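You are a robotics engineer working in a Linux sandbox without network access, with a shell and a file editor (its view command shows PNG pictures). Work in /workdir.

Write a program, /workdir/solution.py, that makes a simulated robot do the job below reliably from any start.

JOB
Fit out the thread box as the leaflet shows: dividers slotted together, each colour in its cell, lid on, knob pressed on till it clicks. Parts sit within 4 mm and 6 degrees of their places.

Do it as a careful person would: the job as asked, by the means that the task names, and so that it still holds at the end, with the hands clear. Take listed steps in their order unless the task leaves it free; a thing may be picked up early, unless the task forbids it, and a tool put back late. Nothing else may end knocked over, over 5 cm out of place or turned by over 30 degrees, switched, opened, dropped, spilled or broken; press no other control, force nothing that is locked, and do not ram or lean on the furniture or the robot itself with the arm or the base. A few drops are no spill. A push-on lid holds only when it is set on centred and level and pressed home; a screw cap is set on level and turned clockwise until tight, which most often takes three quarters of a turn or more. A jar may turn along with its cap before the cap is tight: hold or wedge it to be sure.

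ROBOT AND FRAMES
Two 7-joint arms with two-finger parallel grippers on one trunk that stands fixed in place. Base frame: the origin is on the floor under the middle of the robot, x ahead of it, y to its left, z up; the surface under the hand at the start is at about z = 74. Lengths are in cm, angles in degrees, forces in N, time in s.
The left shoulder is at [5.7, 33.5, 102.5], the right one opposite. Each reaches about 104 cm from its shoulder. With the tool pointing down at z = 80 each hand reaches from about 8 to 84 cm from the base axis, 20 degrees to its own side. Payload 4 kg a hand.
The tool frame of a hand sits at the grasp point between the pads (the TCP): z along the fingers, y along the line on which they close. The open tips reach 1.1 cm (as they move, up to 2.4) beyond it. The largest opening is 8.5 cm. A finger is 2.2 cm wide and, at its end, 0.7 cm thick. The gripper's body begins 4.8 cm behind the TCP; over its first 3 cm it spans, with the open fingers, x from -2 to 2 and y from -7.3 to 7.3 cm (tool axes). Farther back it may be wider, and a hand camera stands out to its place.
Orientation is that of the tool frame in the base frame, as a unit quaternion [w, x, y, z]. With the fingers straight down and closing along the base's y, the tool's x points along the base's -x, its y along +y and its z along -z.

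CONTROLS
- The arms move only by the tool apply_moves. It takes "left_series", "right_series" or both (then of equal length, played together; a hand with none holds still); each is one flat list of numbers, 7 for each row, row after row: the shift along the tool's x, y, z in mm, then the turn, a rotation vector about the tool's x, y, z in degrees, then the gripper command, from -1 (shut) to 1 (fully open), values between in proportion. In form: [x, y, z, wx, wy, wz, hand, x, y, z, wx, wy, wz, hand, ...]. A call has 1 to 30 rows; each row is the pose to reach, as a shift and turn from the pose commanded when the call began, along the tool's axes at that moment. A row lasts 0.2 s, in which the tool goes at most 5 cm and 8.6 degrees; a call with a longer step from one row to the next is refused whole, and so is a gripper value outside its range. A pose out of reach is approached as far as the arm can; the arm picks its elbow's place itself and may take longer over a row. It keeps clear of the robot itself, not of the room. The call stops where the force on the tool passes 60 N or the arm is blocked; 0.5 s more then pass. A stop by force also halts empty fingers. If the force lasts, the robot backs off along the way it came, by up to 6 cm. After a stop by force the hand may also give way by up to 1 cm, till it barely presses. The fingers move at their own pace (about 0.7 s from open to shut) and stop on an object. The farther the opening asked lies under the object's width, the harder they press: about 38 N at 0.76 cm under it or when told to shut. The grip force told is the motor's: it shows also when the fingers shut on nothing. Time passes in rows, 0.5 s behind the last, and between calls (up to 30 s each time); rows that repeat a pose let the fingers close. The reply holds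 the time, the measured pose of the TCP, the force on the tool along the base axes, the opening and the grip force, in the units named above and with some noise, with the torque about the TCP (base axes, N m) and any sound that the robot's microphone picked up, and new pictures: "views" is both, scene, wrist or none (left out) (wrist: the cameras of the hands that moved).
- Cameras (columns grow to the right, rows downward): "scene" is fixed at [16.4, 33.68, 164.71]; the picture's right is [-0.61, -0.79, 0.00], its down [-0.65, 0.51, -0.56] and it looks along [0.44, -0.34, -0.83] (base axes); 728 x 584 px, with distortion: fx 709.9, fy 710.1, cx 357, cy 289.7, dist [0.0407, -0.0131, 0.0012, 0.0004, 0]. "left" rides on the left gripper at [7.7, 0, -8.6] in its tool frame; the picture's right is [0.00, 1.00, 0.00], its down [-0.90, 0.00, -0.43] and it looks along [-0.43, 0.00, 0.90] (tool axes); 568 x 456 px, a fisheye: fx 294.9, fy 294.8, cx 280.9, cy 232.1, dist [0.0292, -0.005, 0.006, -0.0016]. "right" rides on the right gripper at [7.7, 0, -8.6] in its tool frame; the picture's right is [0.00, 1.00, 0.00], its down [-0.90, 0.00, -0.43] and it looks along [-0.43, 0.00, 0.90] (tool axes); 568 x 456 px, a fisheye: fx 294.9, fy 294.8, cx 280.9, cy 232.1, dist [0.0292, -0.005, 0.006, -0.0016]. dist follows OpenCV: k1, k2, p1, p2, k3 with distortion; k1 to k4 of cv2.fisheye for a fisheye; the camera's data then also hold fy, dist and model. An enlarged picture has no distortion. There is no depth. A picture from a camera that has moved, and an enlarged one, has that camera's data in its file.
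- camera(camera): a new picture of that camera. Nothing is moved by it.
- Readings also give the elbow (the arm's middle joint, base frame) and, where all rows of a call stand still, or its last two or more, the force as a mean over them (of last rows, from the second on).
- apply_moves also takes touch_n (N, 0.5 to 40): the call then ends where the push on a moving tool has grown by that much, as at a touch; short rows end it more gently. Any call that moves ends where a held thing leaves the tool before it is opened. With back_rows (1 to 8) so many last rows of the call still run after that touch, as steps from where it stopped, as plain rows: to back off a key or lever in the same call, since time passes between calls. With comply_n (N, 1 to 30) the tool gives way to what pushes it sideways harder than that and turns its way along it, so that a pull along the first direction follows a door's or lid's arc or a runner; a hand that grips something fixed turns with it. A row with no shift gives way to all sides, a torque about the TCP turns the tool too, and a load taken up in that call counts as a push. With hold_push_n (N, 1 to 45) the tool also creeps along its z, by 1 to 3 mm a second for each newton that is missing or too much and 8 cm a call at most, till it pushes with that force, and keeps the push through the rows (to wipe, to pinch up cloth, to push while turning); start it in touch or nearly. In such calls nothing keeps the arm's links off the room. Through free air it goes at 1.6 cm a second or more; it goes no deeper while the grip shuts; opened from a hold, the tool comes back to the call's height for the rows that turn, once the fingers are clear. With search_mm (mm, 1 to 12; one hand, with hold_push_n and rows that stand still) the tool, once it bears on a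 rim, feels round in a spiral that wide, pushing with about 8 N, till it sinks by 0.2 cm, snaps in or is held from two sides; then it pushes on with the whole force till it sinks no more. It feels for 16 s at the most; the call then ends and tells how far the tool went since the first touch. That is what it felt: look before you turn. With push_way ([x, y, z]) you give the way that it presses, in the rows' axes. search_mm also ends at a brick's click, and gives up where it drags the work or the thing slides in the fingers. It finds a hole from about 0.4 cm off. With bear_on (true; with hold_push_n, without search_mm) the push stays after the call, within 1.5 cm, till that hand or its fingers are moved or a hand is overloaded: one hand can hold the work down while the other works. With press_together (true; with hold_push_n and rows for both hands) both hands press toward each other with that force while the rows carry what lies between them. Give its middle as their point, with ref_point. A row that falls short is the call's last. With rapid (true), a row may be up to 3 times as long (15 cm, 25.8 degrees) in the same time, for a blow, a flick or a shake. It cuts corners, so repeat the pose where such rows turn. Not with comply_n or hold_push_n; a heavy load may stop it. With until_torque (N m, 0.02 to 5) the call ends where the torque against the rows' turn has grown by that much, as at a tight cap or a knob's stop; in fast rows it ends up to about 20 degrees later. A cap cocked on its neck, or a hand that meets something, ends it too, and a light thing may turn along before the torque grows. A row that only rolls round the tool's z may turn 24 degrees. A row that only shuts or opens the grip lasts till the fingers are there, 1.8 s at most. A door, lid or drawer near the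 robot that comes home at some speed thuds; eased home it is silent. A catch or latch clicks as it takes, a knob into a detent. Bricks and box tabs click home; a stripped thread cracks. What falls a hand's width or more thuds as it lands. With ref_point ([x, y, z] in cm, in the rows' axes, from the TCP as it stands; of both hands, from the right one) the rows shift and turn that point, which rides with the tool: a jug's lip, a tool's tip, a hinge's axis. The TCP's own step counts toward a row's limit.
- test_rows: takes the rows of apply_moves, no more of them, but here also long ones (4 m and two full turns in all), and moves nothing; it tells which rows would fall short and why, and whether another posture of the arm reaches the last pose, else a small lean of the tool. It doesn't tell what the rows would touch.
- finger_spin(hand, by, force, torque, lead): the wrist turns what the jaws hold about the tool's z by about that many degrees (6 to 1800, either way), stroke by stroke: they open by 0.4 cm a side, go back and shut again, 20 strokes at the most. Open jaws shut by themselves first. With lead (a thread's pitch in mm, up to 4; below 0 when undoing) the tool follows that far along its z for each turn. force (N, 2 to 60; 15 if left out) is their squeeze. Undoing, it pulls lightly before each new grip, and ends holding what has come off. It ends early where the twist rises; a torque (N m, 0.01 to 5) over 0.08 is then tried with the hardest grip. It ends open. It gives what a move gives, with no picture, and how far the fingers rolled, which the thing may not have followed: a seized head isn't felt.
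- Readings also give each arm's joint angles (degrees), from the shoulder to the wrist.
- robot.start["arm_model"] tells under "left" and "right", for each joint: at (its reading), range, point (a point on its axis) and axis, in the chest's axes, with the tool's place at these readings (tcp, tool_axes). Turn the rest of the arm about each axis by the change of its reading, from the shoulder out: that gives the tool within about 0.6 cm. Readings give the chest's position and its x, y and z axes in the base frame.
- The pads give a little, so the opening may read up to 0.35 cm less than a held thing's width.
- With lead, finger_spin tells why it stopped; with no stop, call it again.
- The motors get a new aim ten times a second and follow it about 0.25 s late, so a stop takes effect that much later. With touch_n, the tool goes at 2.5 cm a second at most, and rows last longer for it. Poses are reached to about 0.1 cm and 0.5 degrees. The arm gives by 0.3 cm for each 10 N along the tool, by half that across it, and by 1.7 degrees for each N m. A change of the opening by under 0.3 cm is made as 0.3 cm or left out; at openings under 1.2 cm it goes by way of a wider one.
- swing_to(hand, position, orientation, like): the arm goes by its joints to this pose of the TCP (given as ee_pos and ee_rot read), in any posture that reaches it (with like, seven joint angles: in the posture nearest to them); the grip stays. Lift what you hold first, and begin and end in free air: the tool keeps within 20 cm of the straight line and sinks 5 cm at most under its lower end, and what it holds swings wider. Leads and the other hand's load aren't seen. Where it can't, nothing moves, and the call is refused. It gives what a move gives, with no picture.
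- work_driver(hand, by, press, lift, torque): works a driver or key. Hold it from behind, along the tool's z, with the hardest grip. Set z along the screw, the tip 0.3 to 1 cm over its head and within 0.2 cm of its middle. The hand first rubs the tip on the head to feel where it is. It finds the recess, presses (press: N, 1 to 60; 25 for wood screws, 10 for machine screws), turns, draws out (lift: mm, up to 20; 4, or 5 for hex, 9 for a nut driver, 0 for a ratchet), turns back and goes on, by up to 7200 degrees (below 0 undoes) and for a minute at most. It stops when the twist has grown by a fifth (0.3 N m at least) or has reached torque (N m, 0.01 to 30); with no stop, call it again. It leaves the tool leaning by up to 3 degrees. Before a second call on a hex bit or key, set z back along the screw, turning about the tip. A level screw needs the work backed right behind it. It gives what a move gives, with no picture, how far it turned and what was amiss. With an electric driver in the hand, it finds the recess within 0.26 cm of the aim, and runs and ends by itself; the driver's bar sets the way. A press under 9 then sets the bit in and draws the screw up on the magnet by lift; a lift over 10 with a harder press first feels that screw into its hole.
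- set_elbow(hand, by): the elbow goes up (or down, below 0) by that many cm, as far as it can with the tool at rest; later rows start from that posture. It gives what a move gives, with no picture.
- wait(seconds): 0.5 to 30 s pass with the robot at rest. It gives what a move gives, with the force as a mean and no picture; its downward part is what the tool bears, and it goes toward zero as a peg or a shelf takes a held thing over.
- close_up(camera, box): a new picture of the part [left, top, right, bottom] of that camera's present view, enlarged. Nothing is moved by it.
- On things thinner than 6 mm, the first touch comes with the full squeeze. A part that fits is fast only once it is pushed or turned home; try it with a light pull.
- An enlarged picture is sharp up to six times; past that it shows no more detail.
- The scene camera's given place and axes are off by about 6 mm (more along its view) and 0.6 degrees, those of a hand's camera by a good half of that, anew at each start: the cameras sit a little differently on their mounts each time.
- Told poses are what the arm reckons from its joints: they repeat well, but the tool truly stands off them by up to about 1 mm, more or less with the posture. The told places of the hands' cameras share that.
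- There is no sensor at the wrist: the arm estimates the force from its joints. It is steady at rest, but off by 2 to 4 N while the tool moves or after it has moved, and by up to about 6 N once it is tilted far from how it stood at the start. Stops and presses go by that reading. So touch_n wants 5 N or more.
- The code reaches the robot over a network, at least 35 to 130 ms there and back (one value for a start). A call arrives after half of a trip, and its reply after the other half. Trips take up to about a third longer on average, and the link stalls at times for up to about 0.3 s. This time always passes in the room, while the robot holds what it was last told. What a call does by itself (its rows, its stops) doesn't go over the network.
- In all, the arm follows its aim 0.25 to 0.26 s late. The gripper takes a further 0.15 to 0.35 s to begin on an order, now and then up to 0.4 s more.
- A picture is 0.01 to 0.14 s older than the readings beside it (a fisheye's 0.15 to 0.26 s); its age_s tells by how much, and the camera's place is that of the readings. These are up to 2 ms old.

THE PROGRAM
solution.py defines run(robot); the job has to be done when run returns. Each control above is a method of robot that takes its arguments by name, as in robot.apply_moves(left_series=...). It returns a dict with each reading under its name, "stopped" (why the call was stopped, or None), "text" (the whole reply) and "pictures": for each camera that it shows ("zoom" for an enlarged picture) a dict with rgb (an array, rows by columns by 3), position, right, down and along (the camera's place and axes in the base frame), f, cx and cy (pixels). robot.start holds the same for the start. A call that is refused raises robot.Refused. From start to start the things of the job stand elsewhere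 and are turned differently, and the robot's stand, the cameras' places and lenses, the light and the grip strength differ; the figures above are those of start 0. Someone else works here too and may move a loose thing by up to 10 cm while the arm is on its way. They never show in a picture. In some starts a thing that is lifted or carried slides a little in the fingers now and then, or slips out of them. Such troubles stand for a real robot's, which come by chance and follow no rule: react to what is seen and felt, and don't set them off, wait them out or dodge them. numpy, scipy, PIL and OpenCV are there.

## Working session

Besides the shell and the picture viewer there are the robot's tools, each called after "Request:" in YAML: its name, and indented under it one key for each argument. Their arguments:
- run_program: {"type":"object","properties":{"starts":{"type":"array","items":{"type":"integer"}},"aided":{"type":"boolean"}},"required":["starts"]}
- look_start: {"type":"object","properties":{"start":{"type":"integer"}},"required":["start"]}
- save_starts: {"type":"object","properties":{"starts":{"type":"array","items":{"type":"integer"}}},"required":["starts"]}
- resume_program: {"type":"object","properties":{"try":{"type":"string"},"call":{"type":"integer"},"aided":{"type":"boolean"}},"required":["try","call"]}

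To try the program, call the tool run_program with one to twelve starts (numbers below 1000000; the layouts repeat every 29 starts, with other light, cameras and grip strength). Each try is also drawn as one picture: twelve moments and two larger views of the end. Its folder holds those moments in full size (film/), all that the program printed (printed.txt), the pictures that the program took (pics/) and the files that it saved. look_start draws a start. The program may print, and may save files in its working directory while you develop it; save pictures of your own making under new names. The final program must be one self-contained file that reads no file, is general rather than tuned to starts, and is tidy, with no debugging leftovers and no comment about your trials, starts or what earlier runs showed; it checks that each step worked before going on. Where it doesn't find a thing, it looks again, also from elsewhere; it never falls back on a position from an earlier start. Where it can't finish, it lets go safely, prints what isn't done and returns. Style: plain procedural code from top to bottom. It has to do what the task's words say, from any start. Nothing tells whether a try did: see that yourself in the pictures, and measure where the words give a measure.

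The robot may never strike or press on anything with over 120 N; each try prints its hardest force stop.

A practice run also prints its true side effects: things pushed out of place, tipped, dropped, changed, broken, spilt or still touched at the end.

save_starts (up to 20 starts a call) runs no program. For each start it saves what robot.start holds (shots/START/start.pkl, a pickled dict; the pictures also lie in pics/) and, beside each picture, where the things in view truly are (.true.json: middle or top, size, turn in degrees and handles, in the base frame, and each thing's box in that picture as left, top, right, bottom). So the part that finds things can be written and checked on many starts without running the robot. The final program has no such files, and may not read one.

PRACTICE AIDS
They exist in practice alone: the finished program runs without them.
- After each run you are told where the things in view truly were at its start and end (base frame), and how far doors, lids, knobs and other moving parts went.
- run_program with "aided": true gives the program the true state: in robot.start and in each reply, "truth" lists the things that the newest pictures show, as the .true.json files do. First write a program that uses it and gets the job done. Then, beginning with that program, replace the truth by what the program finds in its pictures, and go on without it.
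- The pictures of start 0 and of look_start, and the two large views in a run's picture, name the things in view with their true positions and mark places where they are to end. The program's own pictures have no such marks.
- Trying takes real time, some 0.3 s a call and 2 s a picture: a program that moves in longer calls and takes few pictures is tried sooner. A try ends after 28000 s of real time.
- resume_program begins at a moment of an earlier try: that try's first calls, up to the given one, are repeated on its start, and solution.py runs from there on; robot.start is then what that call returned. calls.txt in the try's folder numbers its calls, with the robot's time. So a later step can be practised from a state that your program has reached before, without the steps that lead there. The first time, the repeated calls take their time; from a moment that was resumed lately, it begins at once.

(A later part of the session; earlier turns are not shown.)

```bash
cd /workdir && echo 'dict()' > inject.txt && ./mk.sh && cat sim.py && cat src/dev_log.py && cat sm.sh
```

```text
1943 solution.py
# kinematic dry run of the whole job on true layouts
from vt import *
import json,traceback
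g=load(*ALL); globals().update(g)
np.set_printoptions(precision=1,suppress=True,linewidth=200)
WALL={0:-65,1:-70,2:-55,3:-50,5:-60,7:-65,11:-55,16:-55,19:-65,20:-55,27:-60}
def layout(s):
    T={}
    for q in (s,s+29):
      for f in glob.glob(f'shots/{q}/pics/*.true.json'):
        for t in json.load(open(f))['things']: T[t['name']+(str(round(t['centre'][0]/2)) if 'div' in t['name'] else '')]=t
    th={}; D=sorted([t for t in T.values() if 'div' in t['name']],key=lambda t:t['centre'][0]); D=[D[0]]+[b for a,b in zip(D,D[1:]) if b['centre'][0]-a['centre'][0]>1]
    for n,t in zip(DIVIDERS,D): th[n]=dict(kind='divider',pose=frame(t['centre'],tipped(t['yaw'],t['tilt'])))
    for t in T.values():
        n=t['name']; c=np.array(t['centre'])
        if n=='thread box': th['box']=dict(kind='box',pose=frame(c-2.8*Z,tipped(t['yaw'],0)))
        elif n=='window lid': th['lid']=dict(kind='lid',pose=frame(c-3.6*Z,tipped(t['yaw'],0)))
        elif n=='lid knob': th['knob']=dict(kind='knob',pose=frame(c,tipped(t['yaw']-90,t['tilt'])))
    for t in T.values():
        n=t['name']; c=np.array(t['centre'])
        if 'reel' in n:
            yaw=t['yaw']+90
            if 20<t['tilt']<70: yaw=heading(place(th['box'])-c)
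            th[n.split()[0]]=dict(kind='reel',pose=frame(c+.05*Z*(t['tilt']>80),tipped(yaw if t['tilt']>10 else 0,t['tilt'])))
    gr=np.full(np.subtract(AREA[1],AREA[0]),TABLE+.6); gr[:19,:]=TABLE
    by=int(place(th['box'])[1]-AREA[0][1]); gr[:,by-13:by+13]=TABLE; gr[:,:by-46]=TABLE
    for n,t in th.items():
        t['play']=RESTING
        if t['kind'] in('reel','knob'):
            i,j=np.rint(place(t)[:2]-AREA[0]).astype(int); low=heights(t).min()<74.3
            gr[max(i-3,0):i+4,max(j-3,0):j+4]=TABLE+(0 if low else .6)
    lo=min(place(t)[1]-9*(n=='lid') for n,t in th.items())
    return th,gr,WALL.get(s,min(-50,5*np.floor((lo-11)/5)))
class Robot:
    class Refused(Exception): pass
    def __init__(s,n,wall):
        s.start=pickle.load(open(f'shots/{n}/start.pkl','rb')); s.q={h:np.array(s.start[h+'_joint angles']) for h in SIDE}; s.gap={h:8.5 for h in SIDE}
        s.rows=s.calls=s.swings=s.big=0; s.wall=wall; s.room=99; s.ev=[]; s.qmax=np.zeros(7); s.dev=0
    def reply(s):
        r=dict(text='heard: snap',stopped=None); s.calls+=1
        for h in SIDE:
            T,P,_=arm_at(h,s.q[h]); x,y,z,w=Rotation.from_matrix(T[:3,:3]).as_quat()
            r.update({h+'_ee_pos':T[:3,3],h+'_ee_rot':(w,x,y,z),h+'_finger_gap':s.gap[h],h+'_joint angles':s.q[h].copy(),h+'_elbow':P[3],h+'_grasp_force':20})
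        return r
    def ik(s,h,q,G,shares=(.33,.5,1,1)):
        for k in shares:
            T,P,A=arm_at(h,q); J=np.hstack([np.cross(A,T[:3,3]-P)/100,A]); e=np.r_[(G-T)[:3,3]/100,np.radians(turn_vector(G[:3,:3]@T[:3,:3].T))]
            q=q+k*np.degrees(J@np.linalg.solve(J.T@J+1e-5*np.eye(6),e))
        return q,P
    def apply_moves(s,left_series=None,right_series=None,**o):
        h='left' if left_series else 'right'; R=np.reshape(left_series or right_series,(-1,7)); T0=arm_at(h,s.q[h])[0]; prev=T0
        assert len(R)<=30
        for r in R:
            G=nudged(T0,np.r_[r[:3]/10,r[3:6]])
            if np.linalg.norm((G-prev)[:3,3])>5 or np.linalg.norm(turn_vector(G[:3,:3]@prev[:3,:3].T))>8.6: raise s.Refused('row too long')
            prev=G; s.q[h],P=s.ik(h,s.q[h],G); s.rows+=1; s.room=min(s.room,P[3][1]-s.wall); s.qmax=np.maximum(s.qmax,abs(s.q[h]))
            if (abs(s.q[h])>[175,126,175,145,175,117,175]).any(): s.ev.append(f'LIMIT {h} {s.q[h]}'); break
        o=(R[-1,6]+1)*4.25; s.gap[h]=o if o>.01 else g['_w']; return s.reply()
    def swing_to(s,hand,position,orientation,like):
        w,x,y,z=orientation; G=frame(position,Rotation.from_quat([x,y,z,w]).as_matrix()); q0=s.q[hand]; T0=arm_at(hand,q0)[0]
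        s.q[hand]=s.ik(hand,np.array(like),G,(1,1,1,1))[0]
        if np.linalg.norm((T0-G)[:3,3])<.1:
            s.swings+=1; d=np.linalg.norm((arm_at(hand,(q0+s.q[hand])/2)[0]-G)[:3,3]); s.dev=max(s.dev,d)
            if d>1.5: s.ev.append(f'dev{d:.1f} {q0.round()}>{s.q[hand].round()}')
        elif s.calls>2: s.big+=1; s.ev.append(f'BIG {hand} {T0[:3,3]}{q0.round()}>{G[:3,3]}{s.q[hand].round()}')
        return s.reply()
def desc(T): return f"y{heading(np.cross(Z,T[:3,1])):.0f}p{np.degrees(np.arcsin(T[2,0])):.0f}"
for n in map(int,sys.argv[1:]):
    th,gr,wall=layout(n); rb=Robot(n,wall); out=[]; t0=time.time()
    def first_look(p): state['things'].update(th); state.update(ground=gr,wall=max(wall+.5,-69.5),rails=[x for d in DIVIDERS for x in placed([RAILS],frame(place(th[d]),turn(Z*heading(th[d]['pose'][:3,0]))))])
    def take_stock(shift):
        survey(shift)
        if not state['things']: first_look(0)
    def confirm(name,p):
        t=state['things'][name]; t['pose']=nearest_pose(places_of(name),t['pose']); return True
    def find_front():
        for o in (0,180):
            eye,label=carry(state['things']['box']['pose']@frame(R=turn(Z*o)),[(0,-25,24),(0,-9.5,1)])
            if eye[0]<82: look_from([eye],label)
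        state['front_known']=True
    def search(names,*a,**k): state['things'][names[0]]=th[names[0]]
    mp=g.setdefault('_mp',g['make_plan'])
    def make_plan(name,aside=False):
        p=mp(name,aside)
        if not p: out.append('NOPLAN '+name); return p
        g['_w']=p['width']; t=p['thing']
        if p['cost']>5.5 or not p['final']:
            G=t['pose']@p['grip']; goal=best_goal(pose_costs(p['hand'],t,p['width']),p['hold'],p['goals'],G)[1]
            out.append(f"{name[:8]}{'' if p['final'] else '^'}{p['hand'][0]} c{p['cost']:.1f} {desc(G)}>{desc(goal@inverse(p['hold']))}@{goal[0,3]:.0f},{goal[1,3]:.0f}")
        return p
    def refit(name,*a,**k):
        if not is_held(state['things'][name]): settle(state['things'][name])
        return True
    g.update(photo=lambda *a:dict(),check_contents=lambda:state.update(contents_checked=True),refit=refit,confirm=confirm,take_stock=take_stock,find_front=find_front,search=search,refit_hold=lambda p:0,make_plan=make_plan,_w=0,MOST_SETBACKS=2,print=lambda s:out.append(s) if 'fitted' not in s else 0)
    try: run(rb)
    except Exception: out.append(traceback.format_exc()[-500:])
    print(n,f'{time.time()-t0:.0f}s w{wall:.0f} room{rb.room:.1f} rows{rb.rows} sw{rb.swings} dev{rb.dev:.1f} q{rb.qmax.astype(int)}','; '.join(out),'|',' '.join(rb.ev[:3]),flush=True)

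import sys as _sys, pickle as _pickle, time as _time, traceback as _tb
np.set_printoptions(precision=2,suppress=True,linewidth=250)
_log=open('trace.txt','w'); _call=call; _n=[0]; _truth={}; _rec=[]
def note(*a): print(*a,file=_log,flush=True)
def call(name,**kw):
    r=_call(name,**kw); _n[0]+=1
    if name in('camera','close_up'):
        if r.get('truth') is not None: _truth[kw['camera']]=(_n[0],r['truth'])
        return r
    hand=kw.get('hand') or ('left' if 'left_series' in kw else 'right' if 'right_series' in kw else state.get('_h','left')); state['_h']=hand
    T=tool(hand); f=_sys._getframe(1); st=[]
    while f and len(st)<6:
        if f.f_code.co_name not in('send','move','w','<module>','run','next_step','_run_code','_run_module_as_main'): st.append(f.f_code.co_name)
        f=f.f_back
    o={k:v for k,v in kw.items() if k not in('left_series','right_series','position','orientation','like','hand','push_way')}
    note(f"#{_n[0]} t{r['time_s']:.0f} {'<'.join(st[:2])} {hand[0]} n{len(kw.get(hand+'_series',[]))//7} {o or ''} p{r[hand+'_ee_pos']} y{heading(np.cross(Z,T[:3,1])):.0f}p{np.degrees(np.arcsin(T[2,0])):.0f}r{np.degrees(np.arcsin(T[2,1])):.0f} F{r[hand+'_ft_force']} g{gap(hand)}/{r[hand+'_grasp_force']:.0f} q{[round(v) for v in r[hand+'_joint angles']]} e{r[hand+'_elbow'][1]:.0f}"+(f" d{10*(T[:3,3]-state['_goal'][:3,3]).round(2)}{turn_vector(T[:3,:3]@state['_goal'][:3,:3].T).round(1)}" if name=='apply_moves' else ''), r['stopped'] or '', ' '.join(l for l in r['text'].split('\n') if l and not l.startswith(('time_s','left','right','chest','stopped'))))
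    return r
_send=send
_cfg=eval(open('/workdir/inject.txt').read()); _drop={}
def send(hand,poses,**o):
    state['_goal']=poses[-1]; L=state['load']
    if L and L['hand']==hand and L['name'] in _drop and not o:
        k=_drop[L['name']]; _drop[L['name']]-=len(poses)
        if k<len(poses):
            del _drop[L['name']]; poses=(poses+[poses[-1]]*4)[:min(k+4,30)]; S=inverse(tool(hand)); rows=[]
            for i,T in enumerate(poses):
                s=S@T; rows+=[*(10*s[:3,3]),*turn_vector(s[:3,:3]),(gap(hand)+.9)/4.25-1 if i>=k else state['opening'][hand]/4.25-1]
            note('INJECT',L['name']); call('apply_moves',**{hand+'_series':[float(v) for v in rows]}); return _send(hand,[tool(hand)]*4)
    return _send(hand,poses,**o)
_nd=not_done
def not_done(): return _nd() if any(n in _cfg.get('only',ORDER) for n in _nd()) or _sys._getframe(1).f_code.co_name not in('work','finish') else []
MOST_SETBACKS=_cfg.get('setbacks',MOST_SETBACKS)
def _cmp(name,t):
    k=t['kind']; c=carry(t['pose'],(0,0,{'box':2.8,'lid':3.6}.get(k,0)))
    s=f"{name} {c} y{heading(t['pose'][:3,0]):.1f} t{tilt_of(t):.1f}"
    C=[(n,v) for n,tr in _truth.values() for v in tr if (name+' reel'==v['name'] if k=='reel' else k in v['name'] and not(k=='lid' and 'knob' in v['name']))]
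    if C:
        C=[x for x in C if x[0]>=_n[0]-1] or C
        n,v=min(C,key=lambda x:np.linalg.norm(c-x[1]['centre'])+(1e-3*(_n[0]-x[0])))
        s+=f" | err{c-v['centre']} y{v['yaw']} t{v['tilt']}"+(' OLD' if n<_n[0]-1 else '')
    return s
_photo=photo
def photo(hand,target=None,span=15):
    p=_photo(hand,target,span); p['n']=_n[0]; key=hand if p['bend'] is not None else 'zoom'
    _rec.append(dict(n=_n[0],hand=hand,reply={k:v for k,v in state['reply'].items() if k not in('pictures','text')},data={k:v for k,v in state['reply']['pictures'][key].items() if k!='rgb'},
       state=_pickle.dumps({k:v for k,v in state.items() if k not in('robot','reply','ground')})))
    return p
_refit=refit
def refit(name,pictures,play=None,free=()):
    t=state['things'][name]; b=t['pose']; ok=_refit(name,pictures,play,free)
    if len(pictures)<5 or not ok: note('   refit',[p['n'] for p in pictures][:3],'OK' if ok else 'FAILED',f"ev{evidence(t,pictures,state['things'].values()):.2f} moved{np.linalg.norm(t['pose'][:3,3]-b[:3,3]):.2f}",_cmp(name,t))
    return ok
_rh=refit_hold
def refit_hold(pictures):
    L=state['load']; b=L['hold']; pre=_cmp(L['name'],L['thing']); e0=evidence(L['thing'],pictures,state['things'].values()); r=_rh(pictures)
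    note('   hold',[p['n'] for p in pictures],f"ev{e0:.2f}>{evidence(L['thing'],pictures,state['things'].values()):.2f} d{L['hold'][:3,3]-b[:3,3]}{turn_vector(L['hold'][:3,:3]@b[:3,:3].T)} before",pre.split('|')[-1],'after',_cmp(L['name'],L['thing']))
    return r
_cf=confirm
def confirm(name,pictures):
    ok=_cf(name,pictures); t=state['things'][name]
    note('   confirm',ok,in_place(name),f"ev{evidence(t,pictures,state['things'].values()):.2f}",_cmp(name,t)); return ok
_ts=take_stock
def take_stock(*a):
    _ts(*a); note('STOCK',[n for n in NAMES if n not in state['things']],'missing; wall',state['wall'])
    for n,t in state['things'].items(): (_n[0]<60 or not stands(t)) and note('    ',_cmp(n,t),f"ev{t['evidence']:.2f}")
_mp=make_plan
def make_plan(name,aside=False):
    p=_mp(name,aside); note(f"PLAN {name} {p['hand']} cost {p['cost']:.1f} final {p['final']} from",_cmp(name,p['thing'])) if p else note('PLAN none',name); return p
_in=inspect
def inspect(name):
    n0=_n[0]
    try: _in(name)
    finally: t=state['things'].get(name); note(f'INSPECT {n0}',*([_cmp(name,t),f"ev{t['evidence']:.2f}"] if t else [name,'none']))
_lm=label_marks
def label_marks(*a):
    r=_lm(*a); note('   label',np.array(r)); return r
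_S=Setback.__init__
def _si(self,*a): _S(self,*a); note('SETBACK',*a)
Setback.__init__=_si
_ns=next_step; _steps={}
def next_step():
    _steps[_n[0]]=_pickle.dumps({k:v for k,v in state.items() if k not in('robot','reply')}); note('STEP at',_n[0]); _ns()
_run=run
def run(robot):
    t0=_time.time(); rng=np.random.default_rng(int(abs(sum(robot.start['left_ee_pos']))*1000)+_cfg.get('seed',0))
    _drop.update({n:int(rng.integers(*_cfg['rows'])) for n in _cfg.get('drop',[]) if rng.random()<_cfg.get('p',1)})
    try:
        if robot.start['time_s']>1:
            robot.start.setdefault('arm_model',_pickle.load(open('/workdir/shots/3/start.pkl','rb'))['arm_model']); n,s=_pickle.load(open('/workdir/resume.pkl','rb')); _n[0]=n; state.update(_pickle.loads(s),robot=robot,reply=robot.start); exec(_cfg.get('pre','')); work(False); finish()
        else: _run(robot)
    except Exception: note(_tb.format_exc()); print(_tb.format_exc()[-600:])
    note('END',round(_time.time()-t0),'s',round(_time.process_time()),'cpu'); _pickle.dump(dict(rec=_rec,steps=_steps,ground=state.get('ground')),open('rec.pkl','wb'))
#!/bin/bash
for r in runs/$1_start*; do echo == $r; grep -E '^(INJECT|INSPECT|PLAN|SETBACK|Traceback|[A-Za-z]*Error|END|     [a-z].* err)' $r/trace.txt | sed -n '/INJECT\|slipped\|Error\|END/,$p' | grep -v '^PLAN.*final True.* t\(0.0\|180.0\) ' | awk '/^INJECT/{i=1;print;next} /slipped/&&i{i=0;next} {print}' | sed -E 's/ divider//g; s/; wall.*//; s/ from [a-z ]*/ /; s/ +/ /g' | grep -v "^ [a-z]* .* t90.0 .*t90 ev0.[23]" | cut -c1-150 | awk '!s[substr($0,1,24)]++ || /INJECT|SETB|PLAN/' | head -${2:-20}; done
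```

```bash
cd /workdir && cat src/e_find.py
```

```text
# ---------------------------------------------------------------- telling things by their colour
# A tint is (log red/green, log blue/green, log brightness), taken relative to the wood of the box's floor.

THREAD = {"red": (0.89, 0.17, -0.6), "orange": (0.45, -0.51, -0.3), "yellow": (0.05, -0.92, -0.2),
          "green": (-0.88, -0.31, -0.6), "blue": (-0.71, 0.84, -0.5), "purple": (0.32, 1.07, -0.5),
          "pink": (0.35, 0.5, 0.0), "white": (-0.12, 0.21, 0.2), "black": (-0.16, 0.34, -1.1)}
TINT = {"box": (0.2, -0.3), "lid": (-0.4, 0.46), "knob": (0.22, -0.22), "divider": (-0.1, 0.2)}
CARD_CASTS = [(0, 0), (-0.03, 0.06), (0.04, -0.08), (-0.1, -0.04)]      # card that faces upward, a board or the table


def tints(picture, points):
    logs = np.log(sample(picture["rgb"], project(picture, points)) + 4)
    return logs @ [[1, 0, 1 / 3], [-1, -1, 1 / 3], [0, 1, 1 / 3]] - state["wood"][picture["hand"]]


def patch_tint(picture, thing, points, normals, others):
    """The tint of a patch of the thing's surface, as far as it faces the camera; NaN where it doesn't show."""
    points, normals = carry(thing["pose"], points), normals @ thing["pose"][:3, :3].T
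    facing = np.sum(unit(eye_of(picture) - points) * normals, 1)
    well_lit = facing + normals[:, 2] > 0.4 + 0.9 * (normals[:, 2].max() > 0.5)
    points = points[facing > 0.25 if thing["kind"] == "divider" else (facing > 0.35) & well_lit]
    if len(points):
        points = points[seen(picture, points, solids_of([thing] + [other for other in others if other is not thing]))]
    return np.median(tints(picture, points), 0) if len(points) > 2 else np.full(3, np.nan)


def round_patch(ends, sides):
    """Points and normals on a round thing: rings on its ends as (radius, z), and bands round it as (radius, z)."""
    rings = [(circle(radius, z, 16), Z * np.sign(z)) for radius, z in ends] + [(circle(radius, z, 24), None) for radius, z in sides]
    normals = [np.cross(ring[:, 3:], Z) if normal is None else np.tile(normal, (len(ring), 1)) for ring, normal in rings]
    return np.vstack([ring[:, :3] for ring, _ in rings]), np.vstack(normals)


def tint_of(thing, pictures, others):
    """A thing's tint over all pictures; a reel's brightness is counted against its own wooden rim."""
    if thing["kind"] == "reel":
        patches = [round_patch([(0.8, 2.9), (0.8, -2.9)], [(1.6, z) for z in (-1.5, -0.5, 0.5, 1.5)]),
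                   round_patch([(1.58, 2.9), (1.58, -2.9)], [(1.75, 2.73), (1.75, -2.73)])]
    elif thing["kind"] == "knob":
        patches = [round_patch([(0.8, 1.03), (0.95, -0.12), (0.45, -1.1)], [(1.14, 0.3), (1.14, 0.6)])]
    elif thing["kind"] == "divider":
        faces = grid([-7, -6, -5, -4, -1, 0, 1, 4, 5, 6, 7], [0.2, -0.2], [-0.3, 0.3])
        patches = [(faces, np.sign(faces * Y))]
    else:
        band = oblong(7.9, 7.9, 4.5) if thing["kind"] == "box" else oblong(8.3, 8.3, 6.45)
        patches = [(band[:, :3], np.cross(Z, band[:, 3:]) if thing["kind"] == "box" else np.tile(Z, (len(band), 1)))]
    found = np.array([[patch_tint(picture, thing, *patch, others) for patch in patches] for picture in pictures])
    found = found[:, 0] - found[:, -1] * [0, 0, 1]
    found = found[np.isfinite(found).all(1)]
    return np.median(found, 0) if len(found) else np.full(3, 9.0)


def tint_misfit(name, tint):
    if name in THREAD:
        return np.linalg.norm((tint - THREAD[name]) * [1, 1, 0.35])
    if "divider" in name:
        return 5 * np.linalg.norm(tint[:2] - TINT["divider"] - CARD_CASTS, axis=1).min()
    return 2 * np.linalg.norm(tint[:2] - TINT[name])


def learn_wood(pictures):
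    """Take the box's floor as the reference for each camera's colours."""
    box = state["things"]["box"]
    floor = grid(range(-6, 7, 2), range(-6, 7, 2), [2])
    for hand in SIDE:
        found = np.array([patch_tint(picture, box, floor, np.tile(Z, (len(floor), 1)), []) for picture in pictures if picture["hand"] == hand])
        if np.isfinite(found).any():
            state["wood"][hand] = state["wood"][hand] + np.nanmedian(found, 0)


def label_marks(pictures, box):
    """For each good view of the box's front: how clearly a dark blue plate ends on both sides where the label would."""
    marks = []
    for picture in pictures:
        patches = [grid(side * np.array(xs), [-9.5], [0.7, 1, 1.3]) for side in (1, -1) for xs in ((2.5, 2.8, 3.1), (3.9, 4.2, 4.5))]
        normals = np.tile(-Y, (9, 1))
        found = np.array([patch_tint(picture, box, patch, normals, state["things"].values()) for patch in patches])
        if np.isfinite(found).all():
            marks.append(((found[0::2] - found[1::2]) @ [-1, 1, -0.5]).min())
    return marks


def map_ground(pictures):
    """The height of the ground on a centimetre grid: the green table, or else a board. The wall is where the green ends."""
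    xs, ys = (np.arange(a, b) for a, b in zip(*AREA))
    points, votes = grid(xs, ys, [TABLE + BOARD / 2]), 0
    for picture in pictures:
        shown = seen(picture, points, solids_of(state["things"].values()))
        votes = votes + shown * np.where(tints(picture, points)[:, 0] < -0.25, 1, -0.7)
    covered = (votes <= 0).reshape(len(xs), len(ys)).astype(np.uint8)
    boards = cv2.dilate(cv2.erode(covered, np.ones((7, 7))), np.ones((9, 9)))      # smaller patches are loose things
    state["ground"] = TABLE + BOARD * boards
    state["wall"] = min(ys[np.argmax(covered[6:36].mean(0) < 0.5)] - 0.5, NEAREST_WALL)


def ground_at(points):
    row, column = np.clip(np.rint(points[:, :2] - AREA[0]), 0, np.array(state["ground"].shape) - 1).astype(int).T
    return state["ground"][row, column]


# ---------------------------------------------------------------- finding things

RESTING = np.array([0.5, 0.5, 0.02, 0.1, 0.1, 3])        # play of a thing that rests on a known floor
UPRIGHT = np.array([0.8, 0.8, 0.5, 1.6, 1.6, 3])         # of one that stands at some height
LOOSE = np.array([0.8, 0.8, 0.5, 8, 8, 8])               # of one that may lie anyhow
NEARLY = np.array([0.8, 0.8, 0.15, 2, 2, 3])             # of such a one once it has been seen from several sides
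AREA = (28, -68), (92, 62)
FARTHEST = 88                                            # no hand gets at things beyond this x
GROUNDS = [TABLE, TABLE + BOARD]
TOPS = {"box": (2, 5.6, 7.8), "lid": (6.35,)}            # what things may rest on: the box's floor, walls and reels; the lid's window
DIVIDERS = ["first lower divider", "second lower divider", "first upper divider", "second upper divider"]
NAMES = ["box", "lid", *THREAD, *DIVIDERS, "knob"]
CLEAR = {"box": 0.24, "lid": 0.3, "reel": 0.24, "divider": 0.22, "knob": 0.18}     # least evidence for a thing
RESTS = {"box": {0: 0}, "lid": {}, "reel": {0: 2.9, 90: 1.75, 180: 2.9},          # tilt at rest: height over the floor
         "knob": {0: 1.1, 60: 1.1, 90: 1.2, 180: 1.05}, "divider": {0: 1.8, 180: 1.8}}


def kind_of(name):
    return "reel" if name in THREAD else name.split()[-1]


def tipped(yaw, tilt):
    return turn(Z * yaw) @ turn(Y * tilt)


def tilt_of(thing):
    return angle_between(thing["pose"][:3, 2], Z)


def heights(thing):
    return carry(thing["pose"], SHAPES[thing["kind"]]["edges"][:, :3])[:, 2]


def stands(thing):
    tilt = tilt_of(thing)
    return tilt < 8 or (tilt > 172 and thing["kind"] != "knob")


def upward(thing):
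    """The way by which fingers come to a thing: from straight above, or along a flat thing's axis that is nearest to that."""
    axes = thing["pose"][:3, :3]
    column = abs(axes[2]).argmax()
    return Z if thing["kind"] in ("reel", "knob") else axes[:, column] * np.sign(axes[2, column])


def lies_flat(thing):
    return thing["kind"] == "divider" and abs(thing["pose"][2, 1]) > abs(thing["pose"][2, 2])


def ready(thing):
    """Whether a thing lies so that one grip can bring it to its place."""
    return stands(thing) if thing["kind"] in ("reel", "knob") else not lies_flat(thing)


def base_name():
    """What shows where the box is: the box itself, or its lid once that covers it."""
    return "lid" if "lid" in state["done"] else "box"


def floors_at(point, margin=0.0):
    """The heights at which things may rest within a margin round this point."""
    near = [thing for name, thing in state["things"].items()
            if name in (base_name(), "lid") and stands(thing) and abs(carry(inverse(thing["pose"]), point)[:2]).max() < 9.5 + margin]
    return GROUNDS + [place(thing)[2] + top for thing in near for top in TOPS[thing["kind"]]]


def tint_votes(kind, pictures, points):
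    """For rows of points: near 1 where all pictures show this kind's tint on no known thing, near -1 where they show another."""
    total, count = 0, 0.5
    known = [(pose, half + 0.25, is_drum) for pose, half, is_drum in solids_of(state["things"].values())]
    for picture in pictures:
        tint, shown = tints(picture, points), in_view(picture, points)
        like = shown & (np.linalg.norm(tint[..., :2] - TINT[kind], axis=-1) < 0.15)
        shown[like] = seen(picture, points[like], known)
        total, count = total + shown * (2 * like - 1), count + shown
    return total / count


def card_poses(pictures, low, high, step=0.6):
    """Rough poses of a divider that lies or leans anyhow: where a plate of its size, and no larger, looks like card."""
    xs, ys = (np.arange(a - 10, b + 10, step) for a, b in zip(low, high))
    votes = np.full((len(xs), len(ys), 30), -1.0)
    for level in range(14):
        votes[..., 8 + level] = tint_votes("divider", pictures, grid(xs, ys, [TABLE + step * level]).reshape(len(xs), -1, 3))
    middles, poses = np.argwhere(votes[16:-16, 16:-16] > 0) + (16, 16, 0), []
    plate = grid(np.linspace(-7, 7, 8), [0], (-1.2, 0, 1.2))
    ring = np.vstack([grid(np.linspace(-6, 6, 5), [0], (-2.8, 2.8)), grid((-8.8, 8.8), [0], (-1, 0, 1))])
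    turns = [tipped(yaw, slope) @ turn(X * roll) for yaw, slope, roll in grid(range(0, 180, 8), (-16, 0, 16), range(-60, 91, 30))]
    merits = np.zeros((len(turns), len(middles)), np.float32)
    for (i, R), (spots, weight) in itertools.product(enumerate(turns), ((plate, 1), (ring, -0.7))):
        merits[i] += weight * votes[tuple((middles[:, None] + np.rint(spots @ R.T / step).astype(int)).T)].mean(0)
    for _ in range(3 if len(middles) else 0):
        near = np.linalg.norm(middles - middles[merits.max(0).argmax()], axis=1) * step < 6
        for i in np.argsort(-merits[:, near].max(1))[:5]:
            middle = (xs[0], ys[0], TABLE - 8 * step) + step * middles[near][merits[i, near].argmax()]
            poses += [frame(middle, turns[i] @ turn(X * flip)) for flip in (0, 180)]
        merits[:, near] = -9
    return poses


def lid_poses(pictures, low, high, step=0.7):
    """Rough poses of a lid that lies askew, from how the points of its colour are spread."""
    xs, ys = (np.arange(a - 10, b + 10, step) for a, b in zip(low, high))
    levels = [grid(xs, ys, [z]).reshape(len(xs), -1, 3) for z in TABLE + np.arange(1, 17, step)]
    points = np.vstack([level[tint_votes("lid", pictures, level) > 0.3] for level in levels])
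    if len(points) < 200:
        return []
    points = points[np.linalg.norm(points - np.median(points, 0), axis=1) < 16]
    axis = np.linalg.eigh(np.cov(points.T))[1][:, 0]
    axis *= np.sign(axis[2])
    lean = turn(unit(np.cross(Z, axis)) * angle_between(Z, axis))
    middle = (np.percentile(points @ lean, 3, 0) + np.percentile(points @ lean, 97, 0)) / 2
    return [frame(lean @ middle - 3.2 * axis, lean @ turn(Z * yaw)) for yaw in range(0, 90, 10)]


def guesses(kind, lying, pictures, low, high, floor):
    """Rough poses in which a thing of this kind may stand, or lie, on a floor of that height within the bounds."""
    def peaks(z, outline, yaws, number, **options):
        found = scan(pictures, low, high, floor + z, outline, yaws, **options)
        solids = bulk_of(state["things"].values()) if kind != "lid" else []
        return [peak for peak in found[:80] if not solids or distance_to(solids, np.array([[*peak[:2], floor + z - 0.3]]))[0] > 0.6][:number]

    if kind in ("box", "lid"):
        z, inner, outer = (5.6, 7.9, 8.3) if kind == "box" else (6.4, 7.6, 9)
        rim = np.vstack([oblong(inner, inner, 0, 0.3), oblong(outer, outer, 0, 0.3)])
        return [frame((x, y, floor), tipped(yaw + quarter, 0)) for x, y, yaw in peaks(z, rim, range(0, 90, 2), 2, step=0.25)
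                for quarter in ((0, 90) if kind == "box" else (0,))]
    if kind == "divider":
        beyond = line((8.2, 0.2, 0), (10.5, 0.2, 0), 0.15)[:, [0, 1, 2, 4, 3, 5]]      # crosswise: the strip must end
        strip = np.vstack([oblong(7.8, 0.2, 0, 0.15), mirrored(np.vstack([beyond, line((7.8, 0, 0), (7.8, 0.2, 0), 0.04)]), X, Y)])
        return [frame((x, y, floor + 3.6), turn(Z * yaw) @ turn(X * lean)) @ frame(-1.8 * Z, turn(Y * flip))
                for x, y, yaw in peaks(3.6, strip, np.arange(0, 180, 1.5), 14)
                for flip in (0, 180) for lean in ((-18, 18) if lying else (0,))]
    if kind == "reel" and lying:
        return [frame((x, y, floor + z), tipped(yaw, tilt))
                for x, y, yaw in peaks(2, oblong(2.7, 1.7, 0, 0.2), range(0, 180, 10), 8, step=0.2, blur=1.3)
                for z, tilt in ((1.75, 90), (3.2, 45), (3.2, 135))]
    if kind == "reel":
        end = np.vstack([circle(1.42, 0, 48), circle(1.75, 0, 24)])
        return [frame((x, y, floor + 2.9)) for x, y, _ in peaks(5.8, end, [0], 11, step=0.12)]
    attitudes = [(0, 0)] + lying * ([(0, 180)] + [(yaw, tilt) for yaw in range(0, 360, 45) for tilt in (60, 90)])
    return [frame((x, y, floor + 1.1), tipped(*attitude))
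            for x, y, _ in peaks(1.4, circle(1.22, 0, 40), [0], 3 if lying else 6, step=0.12) for attitude in attitudes]


def settle(thing):
    """Where a thing nearly rests on one of the floors, put it exactly so and narrow its play."""
    tilt, axis, small = tilt_of(thing), thing["pose"][:3, 2], thing["kind"] == "knob"
    if thing["kind"] == "lid" and tilt < 4:
        thing["play"] = UPRIGHT
    for (rest, height), floor in itertools.product(RESTS[thing["kind"]].items(), floors_at(place(thing))):
        if abs(tilt - rest) < (14 if small else 5) and (-0.9 if floor == TABLE or small else -0.3) < place(thing)[2] - height - floor < 0.3:
            upright = turn(unit(np.cross(Z, axis)) * (rest - tilt)) @ thing["pose"][:3, :3]
            thing.update(pose=frame((*place(thing)[:2], floor + height), upright), play=RESTING)
            return


def doubt(thing):
    """The further evidence asked of a thing that lies askew, as other edges could be taken for it."""
    if thing["play"] is not LOOSE or thing["kind"] not in ("divider", "knob"):
        return 0
    return 0.1 if thing["kind"] == "knob" else 0.14 if abs(thing["pose"][2, 1]) > 0.6 else 0.06


def candidates(kind, lying, pictures, low, high, floors, hints):
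    """Things of this kind that the pictures show besides the known ones."""
    known = list(state["things"].values())
    poses = [pose for floor in floors for pose in guesses(kind, lying, pictures, low, high, floor)]
    if lying and kind in ("divider", "lid"):
        poses += (card_poses if kind == "divider" else lid_poses)(pictures, low, high)
    searches = (2.5, 2, 1.5) * (kind == "lid") + (1, 0.5, 0.3, 0, 0) if lying else (0.6, 0.3, 0)
    for pose in poses + list(hints):
        thing = dict(kind=kind, pose=pose, play=LOOSE if lying else UPRIGHT if kind == "lid" else RESTING)
        fit([thing], pictures, known, searches)
        settle(thing)
        fit([thing], pictures, known, searches=(0,))
        thing["evidence"] = evidence(thing, pictures, known)
        if thing["evidence"] > CLEAR[kind] + doubt(thing) and heights(thing).min() > TABLE - 0.3:
            if kind == "knob":      # upright it shows little but its outline, which suits a tipped one too
                thing["evidence"] *= 1 + 0.2 * np.sin(np.radians(tilt_of(thing) / 2))
            yield thing


def overlap(thing, others):
    """Whether the thing's core lies in one of the others."""
    cores = {"reel": np.outer((-1.5, 0, 1.5), Z), "divider": np.outer((-6, 0, 6), X), "knob": [0.3 * Z],
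             "box": [(8.1, 0, 4)], "lid": [(8.8, 0, 5.5)]}
    core = carry(thing["pose"], cores[thing["kind"]])
    return bool(others) and distance_to(bulk_of(others), core).min() < (0.4 if stands(thing) else 0.1)


def misfit(name, thing, pictures):
    """How badly a found thing suits the name, by its colour and by which way up a divider stands."""
    if "tint" not in thing:
        thing["tint"] = tint_of(thing, pictures, state["things"].values())
    wrong_way_up = "divider" in name and ready(thing) and (tilt_of(thing) < 90) != ("lower" in name)
    return tint_misfit(name, thing["tint"]) + wrong_way_up


def search(names, pictures, low, high, floors, rounds=([False], [True]), hints=()):
    """Look for the named things that are not known yet and note those that are found; each round says whether they lie."""
    things = state["things"]
    if "ground" in state:
        low, high = np.maximum(low, (AREA[0][0], state["wall"] + 1)), np.minimum(high, (FARTHEST, AREA[1][1]))
    for kind, attitudes in itertools.product(dict.fromkeys(map(kind_of, names)), rounds):
        wanted, found = [name for name in names if name not in things and kind_of(name) == kind], []
        pool = [thing for lying in attitudes if wanted and not (lying and kind == "box")
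                for thing in candidates(kind, lying, pictures, low, high, floors[:1] if kind == "box" else floors, hints)]
        for thing in sorted(pool, key=lambda thing: -thing["evidence"]):
            if not overlap(thing, found + list(things.values())) and min(misfit(name, thing, pictures) for name in wanted) < 0.5:
                found.append(thing)
        if not found:
            continue
        costs = np.array([[min(misfit(name, thing, pictures), 1) - 2 * thing["evidence"] for thing in found] for name in wanted])
        for row, column in zip(*linear_sum_assignment(costs)):
            if misfit(wanted[row], found[column], pictures) < 0.5:
                things[wanted[row]] = found[column]
                state["first_seen"].setdefault(wanted[row], found[column]["pose"])


def calibrate(pictures):
    """Learn from the box, the lid and the reels how the cameras sit on their mounts and how they show colours."""
    things = state["things"]
    boxes = [dict(kind="box", pose=pose, play=RESTING) for pose in guesses("box", False, pictures, *AREA, TABLE)[::2]]
    if boxes:
        fit([min(boxes, key=lambda box: misfit("box", box, pictures) > 0.6)], pictures, searches=(0.9, 0.5, 0.3, 0), free=SIDE)
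    search(["box"], pictures, *AREA, GROUNDS)
    if "box" not in things:
        return
    learn_wood(pictures)
    search(["lid", *THREAD], pictures, *AREA, GROUNDS)
    for name in THREAD.keys() & things.keys():
        things[name]["play"] = UPRIGHT if stands(things[name]) else LOOSE
    for _ in range(2):
        fit(list(things.values()), pictures, searches=(0.4, 0.2, 0, 0), free=SIDE)
        for thing in things.values():
            settle(thing)
    state["mount"].update({picture["hand"]: inverse(picture["told"]) @ picture["camera"] for picture in pictures})
```

```bash
cd /workdir && export OMP_NUM_THREADS=1 && (timeout 560 python3 sim.py $(seq 0 14) > sim_a.txt 2>&1 & timeout 560 python3 sim.py $(seq 15 28) > sim_b.txt 2>&1; wait); cut -c1-330 sim_a.txt sim_b.txt
```

```text
0 52s w-65 room20.6 rows2095 sw1 dev0.9 q[ 67  69  39 129  40  84 123]  | 
1 50s w-70 room23.8 rows2270 sw3 dev0.9 q[ 66  80  59 129  47  93 145] pink^l c2.3 y-0p-30>y-120p60@38,12 | 
2 56s w-55 room10.7 rows2753 sw6 dev0.3 q[ 68  77  65 129  61  96 138] purple^r c0.7 y85p0>y90p-0@44,-28; purple^r c3.2 y90p-30>y-90p60@44,-28; white^l c2.1 y6p-30>y-120p60@52,26 | 
3 48s w-50 room10.7 rows2376 sw6 dev0.4 q[ 72  74  64 129  58  92 143] second ul c8.6 y-90p-19>y79p-20@74,9; purple^r c3.3 y2p-30>y-90p61@48,-30 | 
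4 58s w-50 room13.0 rows2553 sw4 dev0.8 q[ 68  73  59 130  49  89 155] red^l c0.4 y-1p0>y-0p0@38,16; red^l c2.2 y-0p-30>y-150p60@38,-4 | 
5 54s w-60 room16.6 rows2517 sw3 dev0.3 q[ 77  74  64 129  60  92 148] yellow^l c2.3 y-5p-30>y-150p60@40,2; green^r c2.8 y89p-30>y-90p60@38,-18 | 
6 50s w-65 room20.3 rows2370 sw2 dev0.3 q[ 95  73  70 129  47  89 136] green^r c2.6 y85p-30>y-60p60@38,-12 | 
7 53s w-65 room19.6 rows2426 sw2 dev0.3 q[ 67  76  59 129  61  86 137] knob^r c2.0 y-106p30>y-90p-30@44,-24 | 
8 49s w-60 room13.3 rows2149 sw1 dev0.8 q[ 67  70  55 129  43  83 115]  | 
9 52s w-55 room13.5 rows2398 sw1 dev0.5 q[ 67  75  62 129  50  88 120] purple^r c4.6 y94p-30>y-90p60@50,-44 | 
15 58s w-55 room17.0 rows2099 sw2 dev0.1 q[ 67  70  58 129  48  89 122]  | 
16 56s w-55 room12.6 rows2199 sw3 dev0.5 q[ 67  71  66 129  69  87 158] blue^l c1.8 y-72p-0>y-120p42@40,2 | 
17 45s w-50 room16.4 rows2087 sw2 dev0.6 q[ 74  75  74 129  73  86 113]  | 
18 71s w-50 room11.7 rows2086 sw0 dev0.0 q[ 67  70  48 129  42  89 127]  | 
19 45s w-65 room13.4 rows2330 sw3 dev0.9 q[ 67  77  62 129  45  97 127] second ul c6.5 y-90p14>y3p15@72,-4; white^l c2.1 y0p-30>y-120p61@52,20 | 
20 51s w-55 room13.0 rows2313 sw3 dev0.4 q[ 67  75  60 129  69  86 120] blue^l c2.1 y-56p-0>y-120p41@46,2 | 
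21 49s w-65 room13.7 rows2724 sw4 dev0.9 q[ 99  79  54 129  80  98 136] second ul c6.8 y-90p14>y6p15@66,-11; orange^l c3.8 y-0p-30>y-150p60@44,8; blue^l c0.7 y-95p0>y-90p0@42,-2; blue^l c2.0 y90p-30>y30p60@42,-12 | 
22 47s w-50 room14.1 rows2338 sw3 dev0.9 q[ 67  80  56 129  42  84 133] red^l c3.6 y4p-30>y-120p61@44,24 | 
23 48s w-60 room15.5 rows2305 sw3 dev0.9 q[ 75  72  53 129  49  90 130] blue^l c2.8 y-105p-30>y-120p59@44,-14 | 
24 49s w-60 room20.2 rows2358 sw2 dev0.3 q[ 67  71  57 129  47  88 146] yellow^l c2.3 y-3p-30>y-90p60@42,38 | 
```

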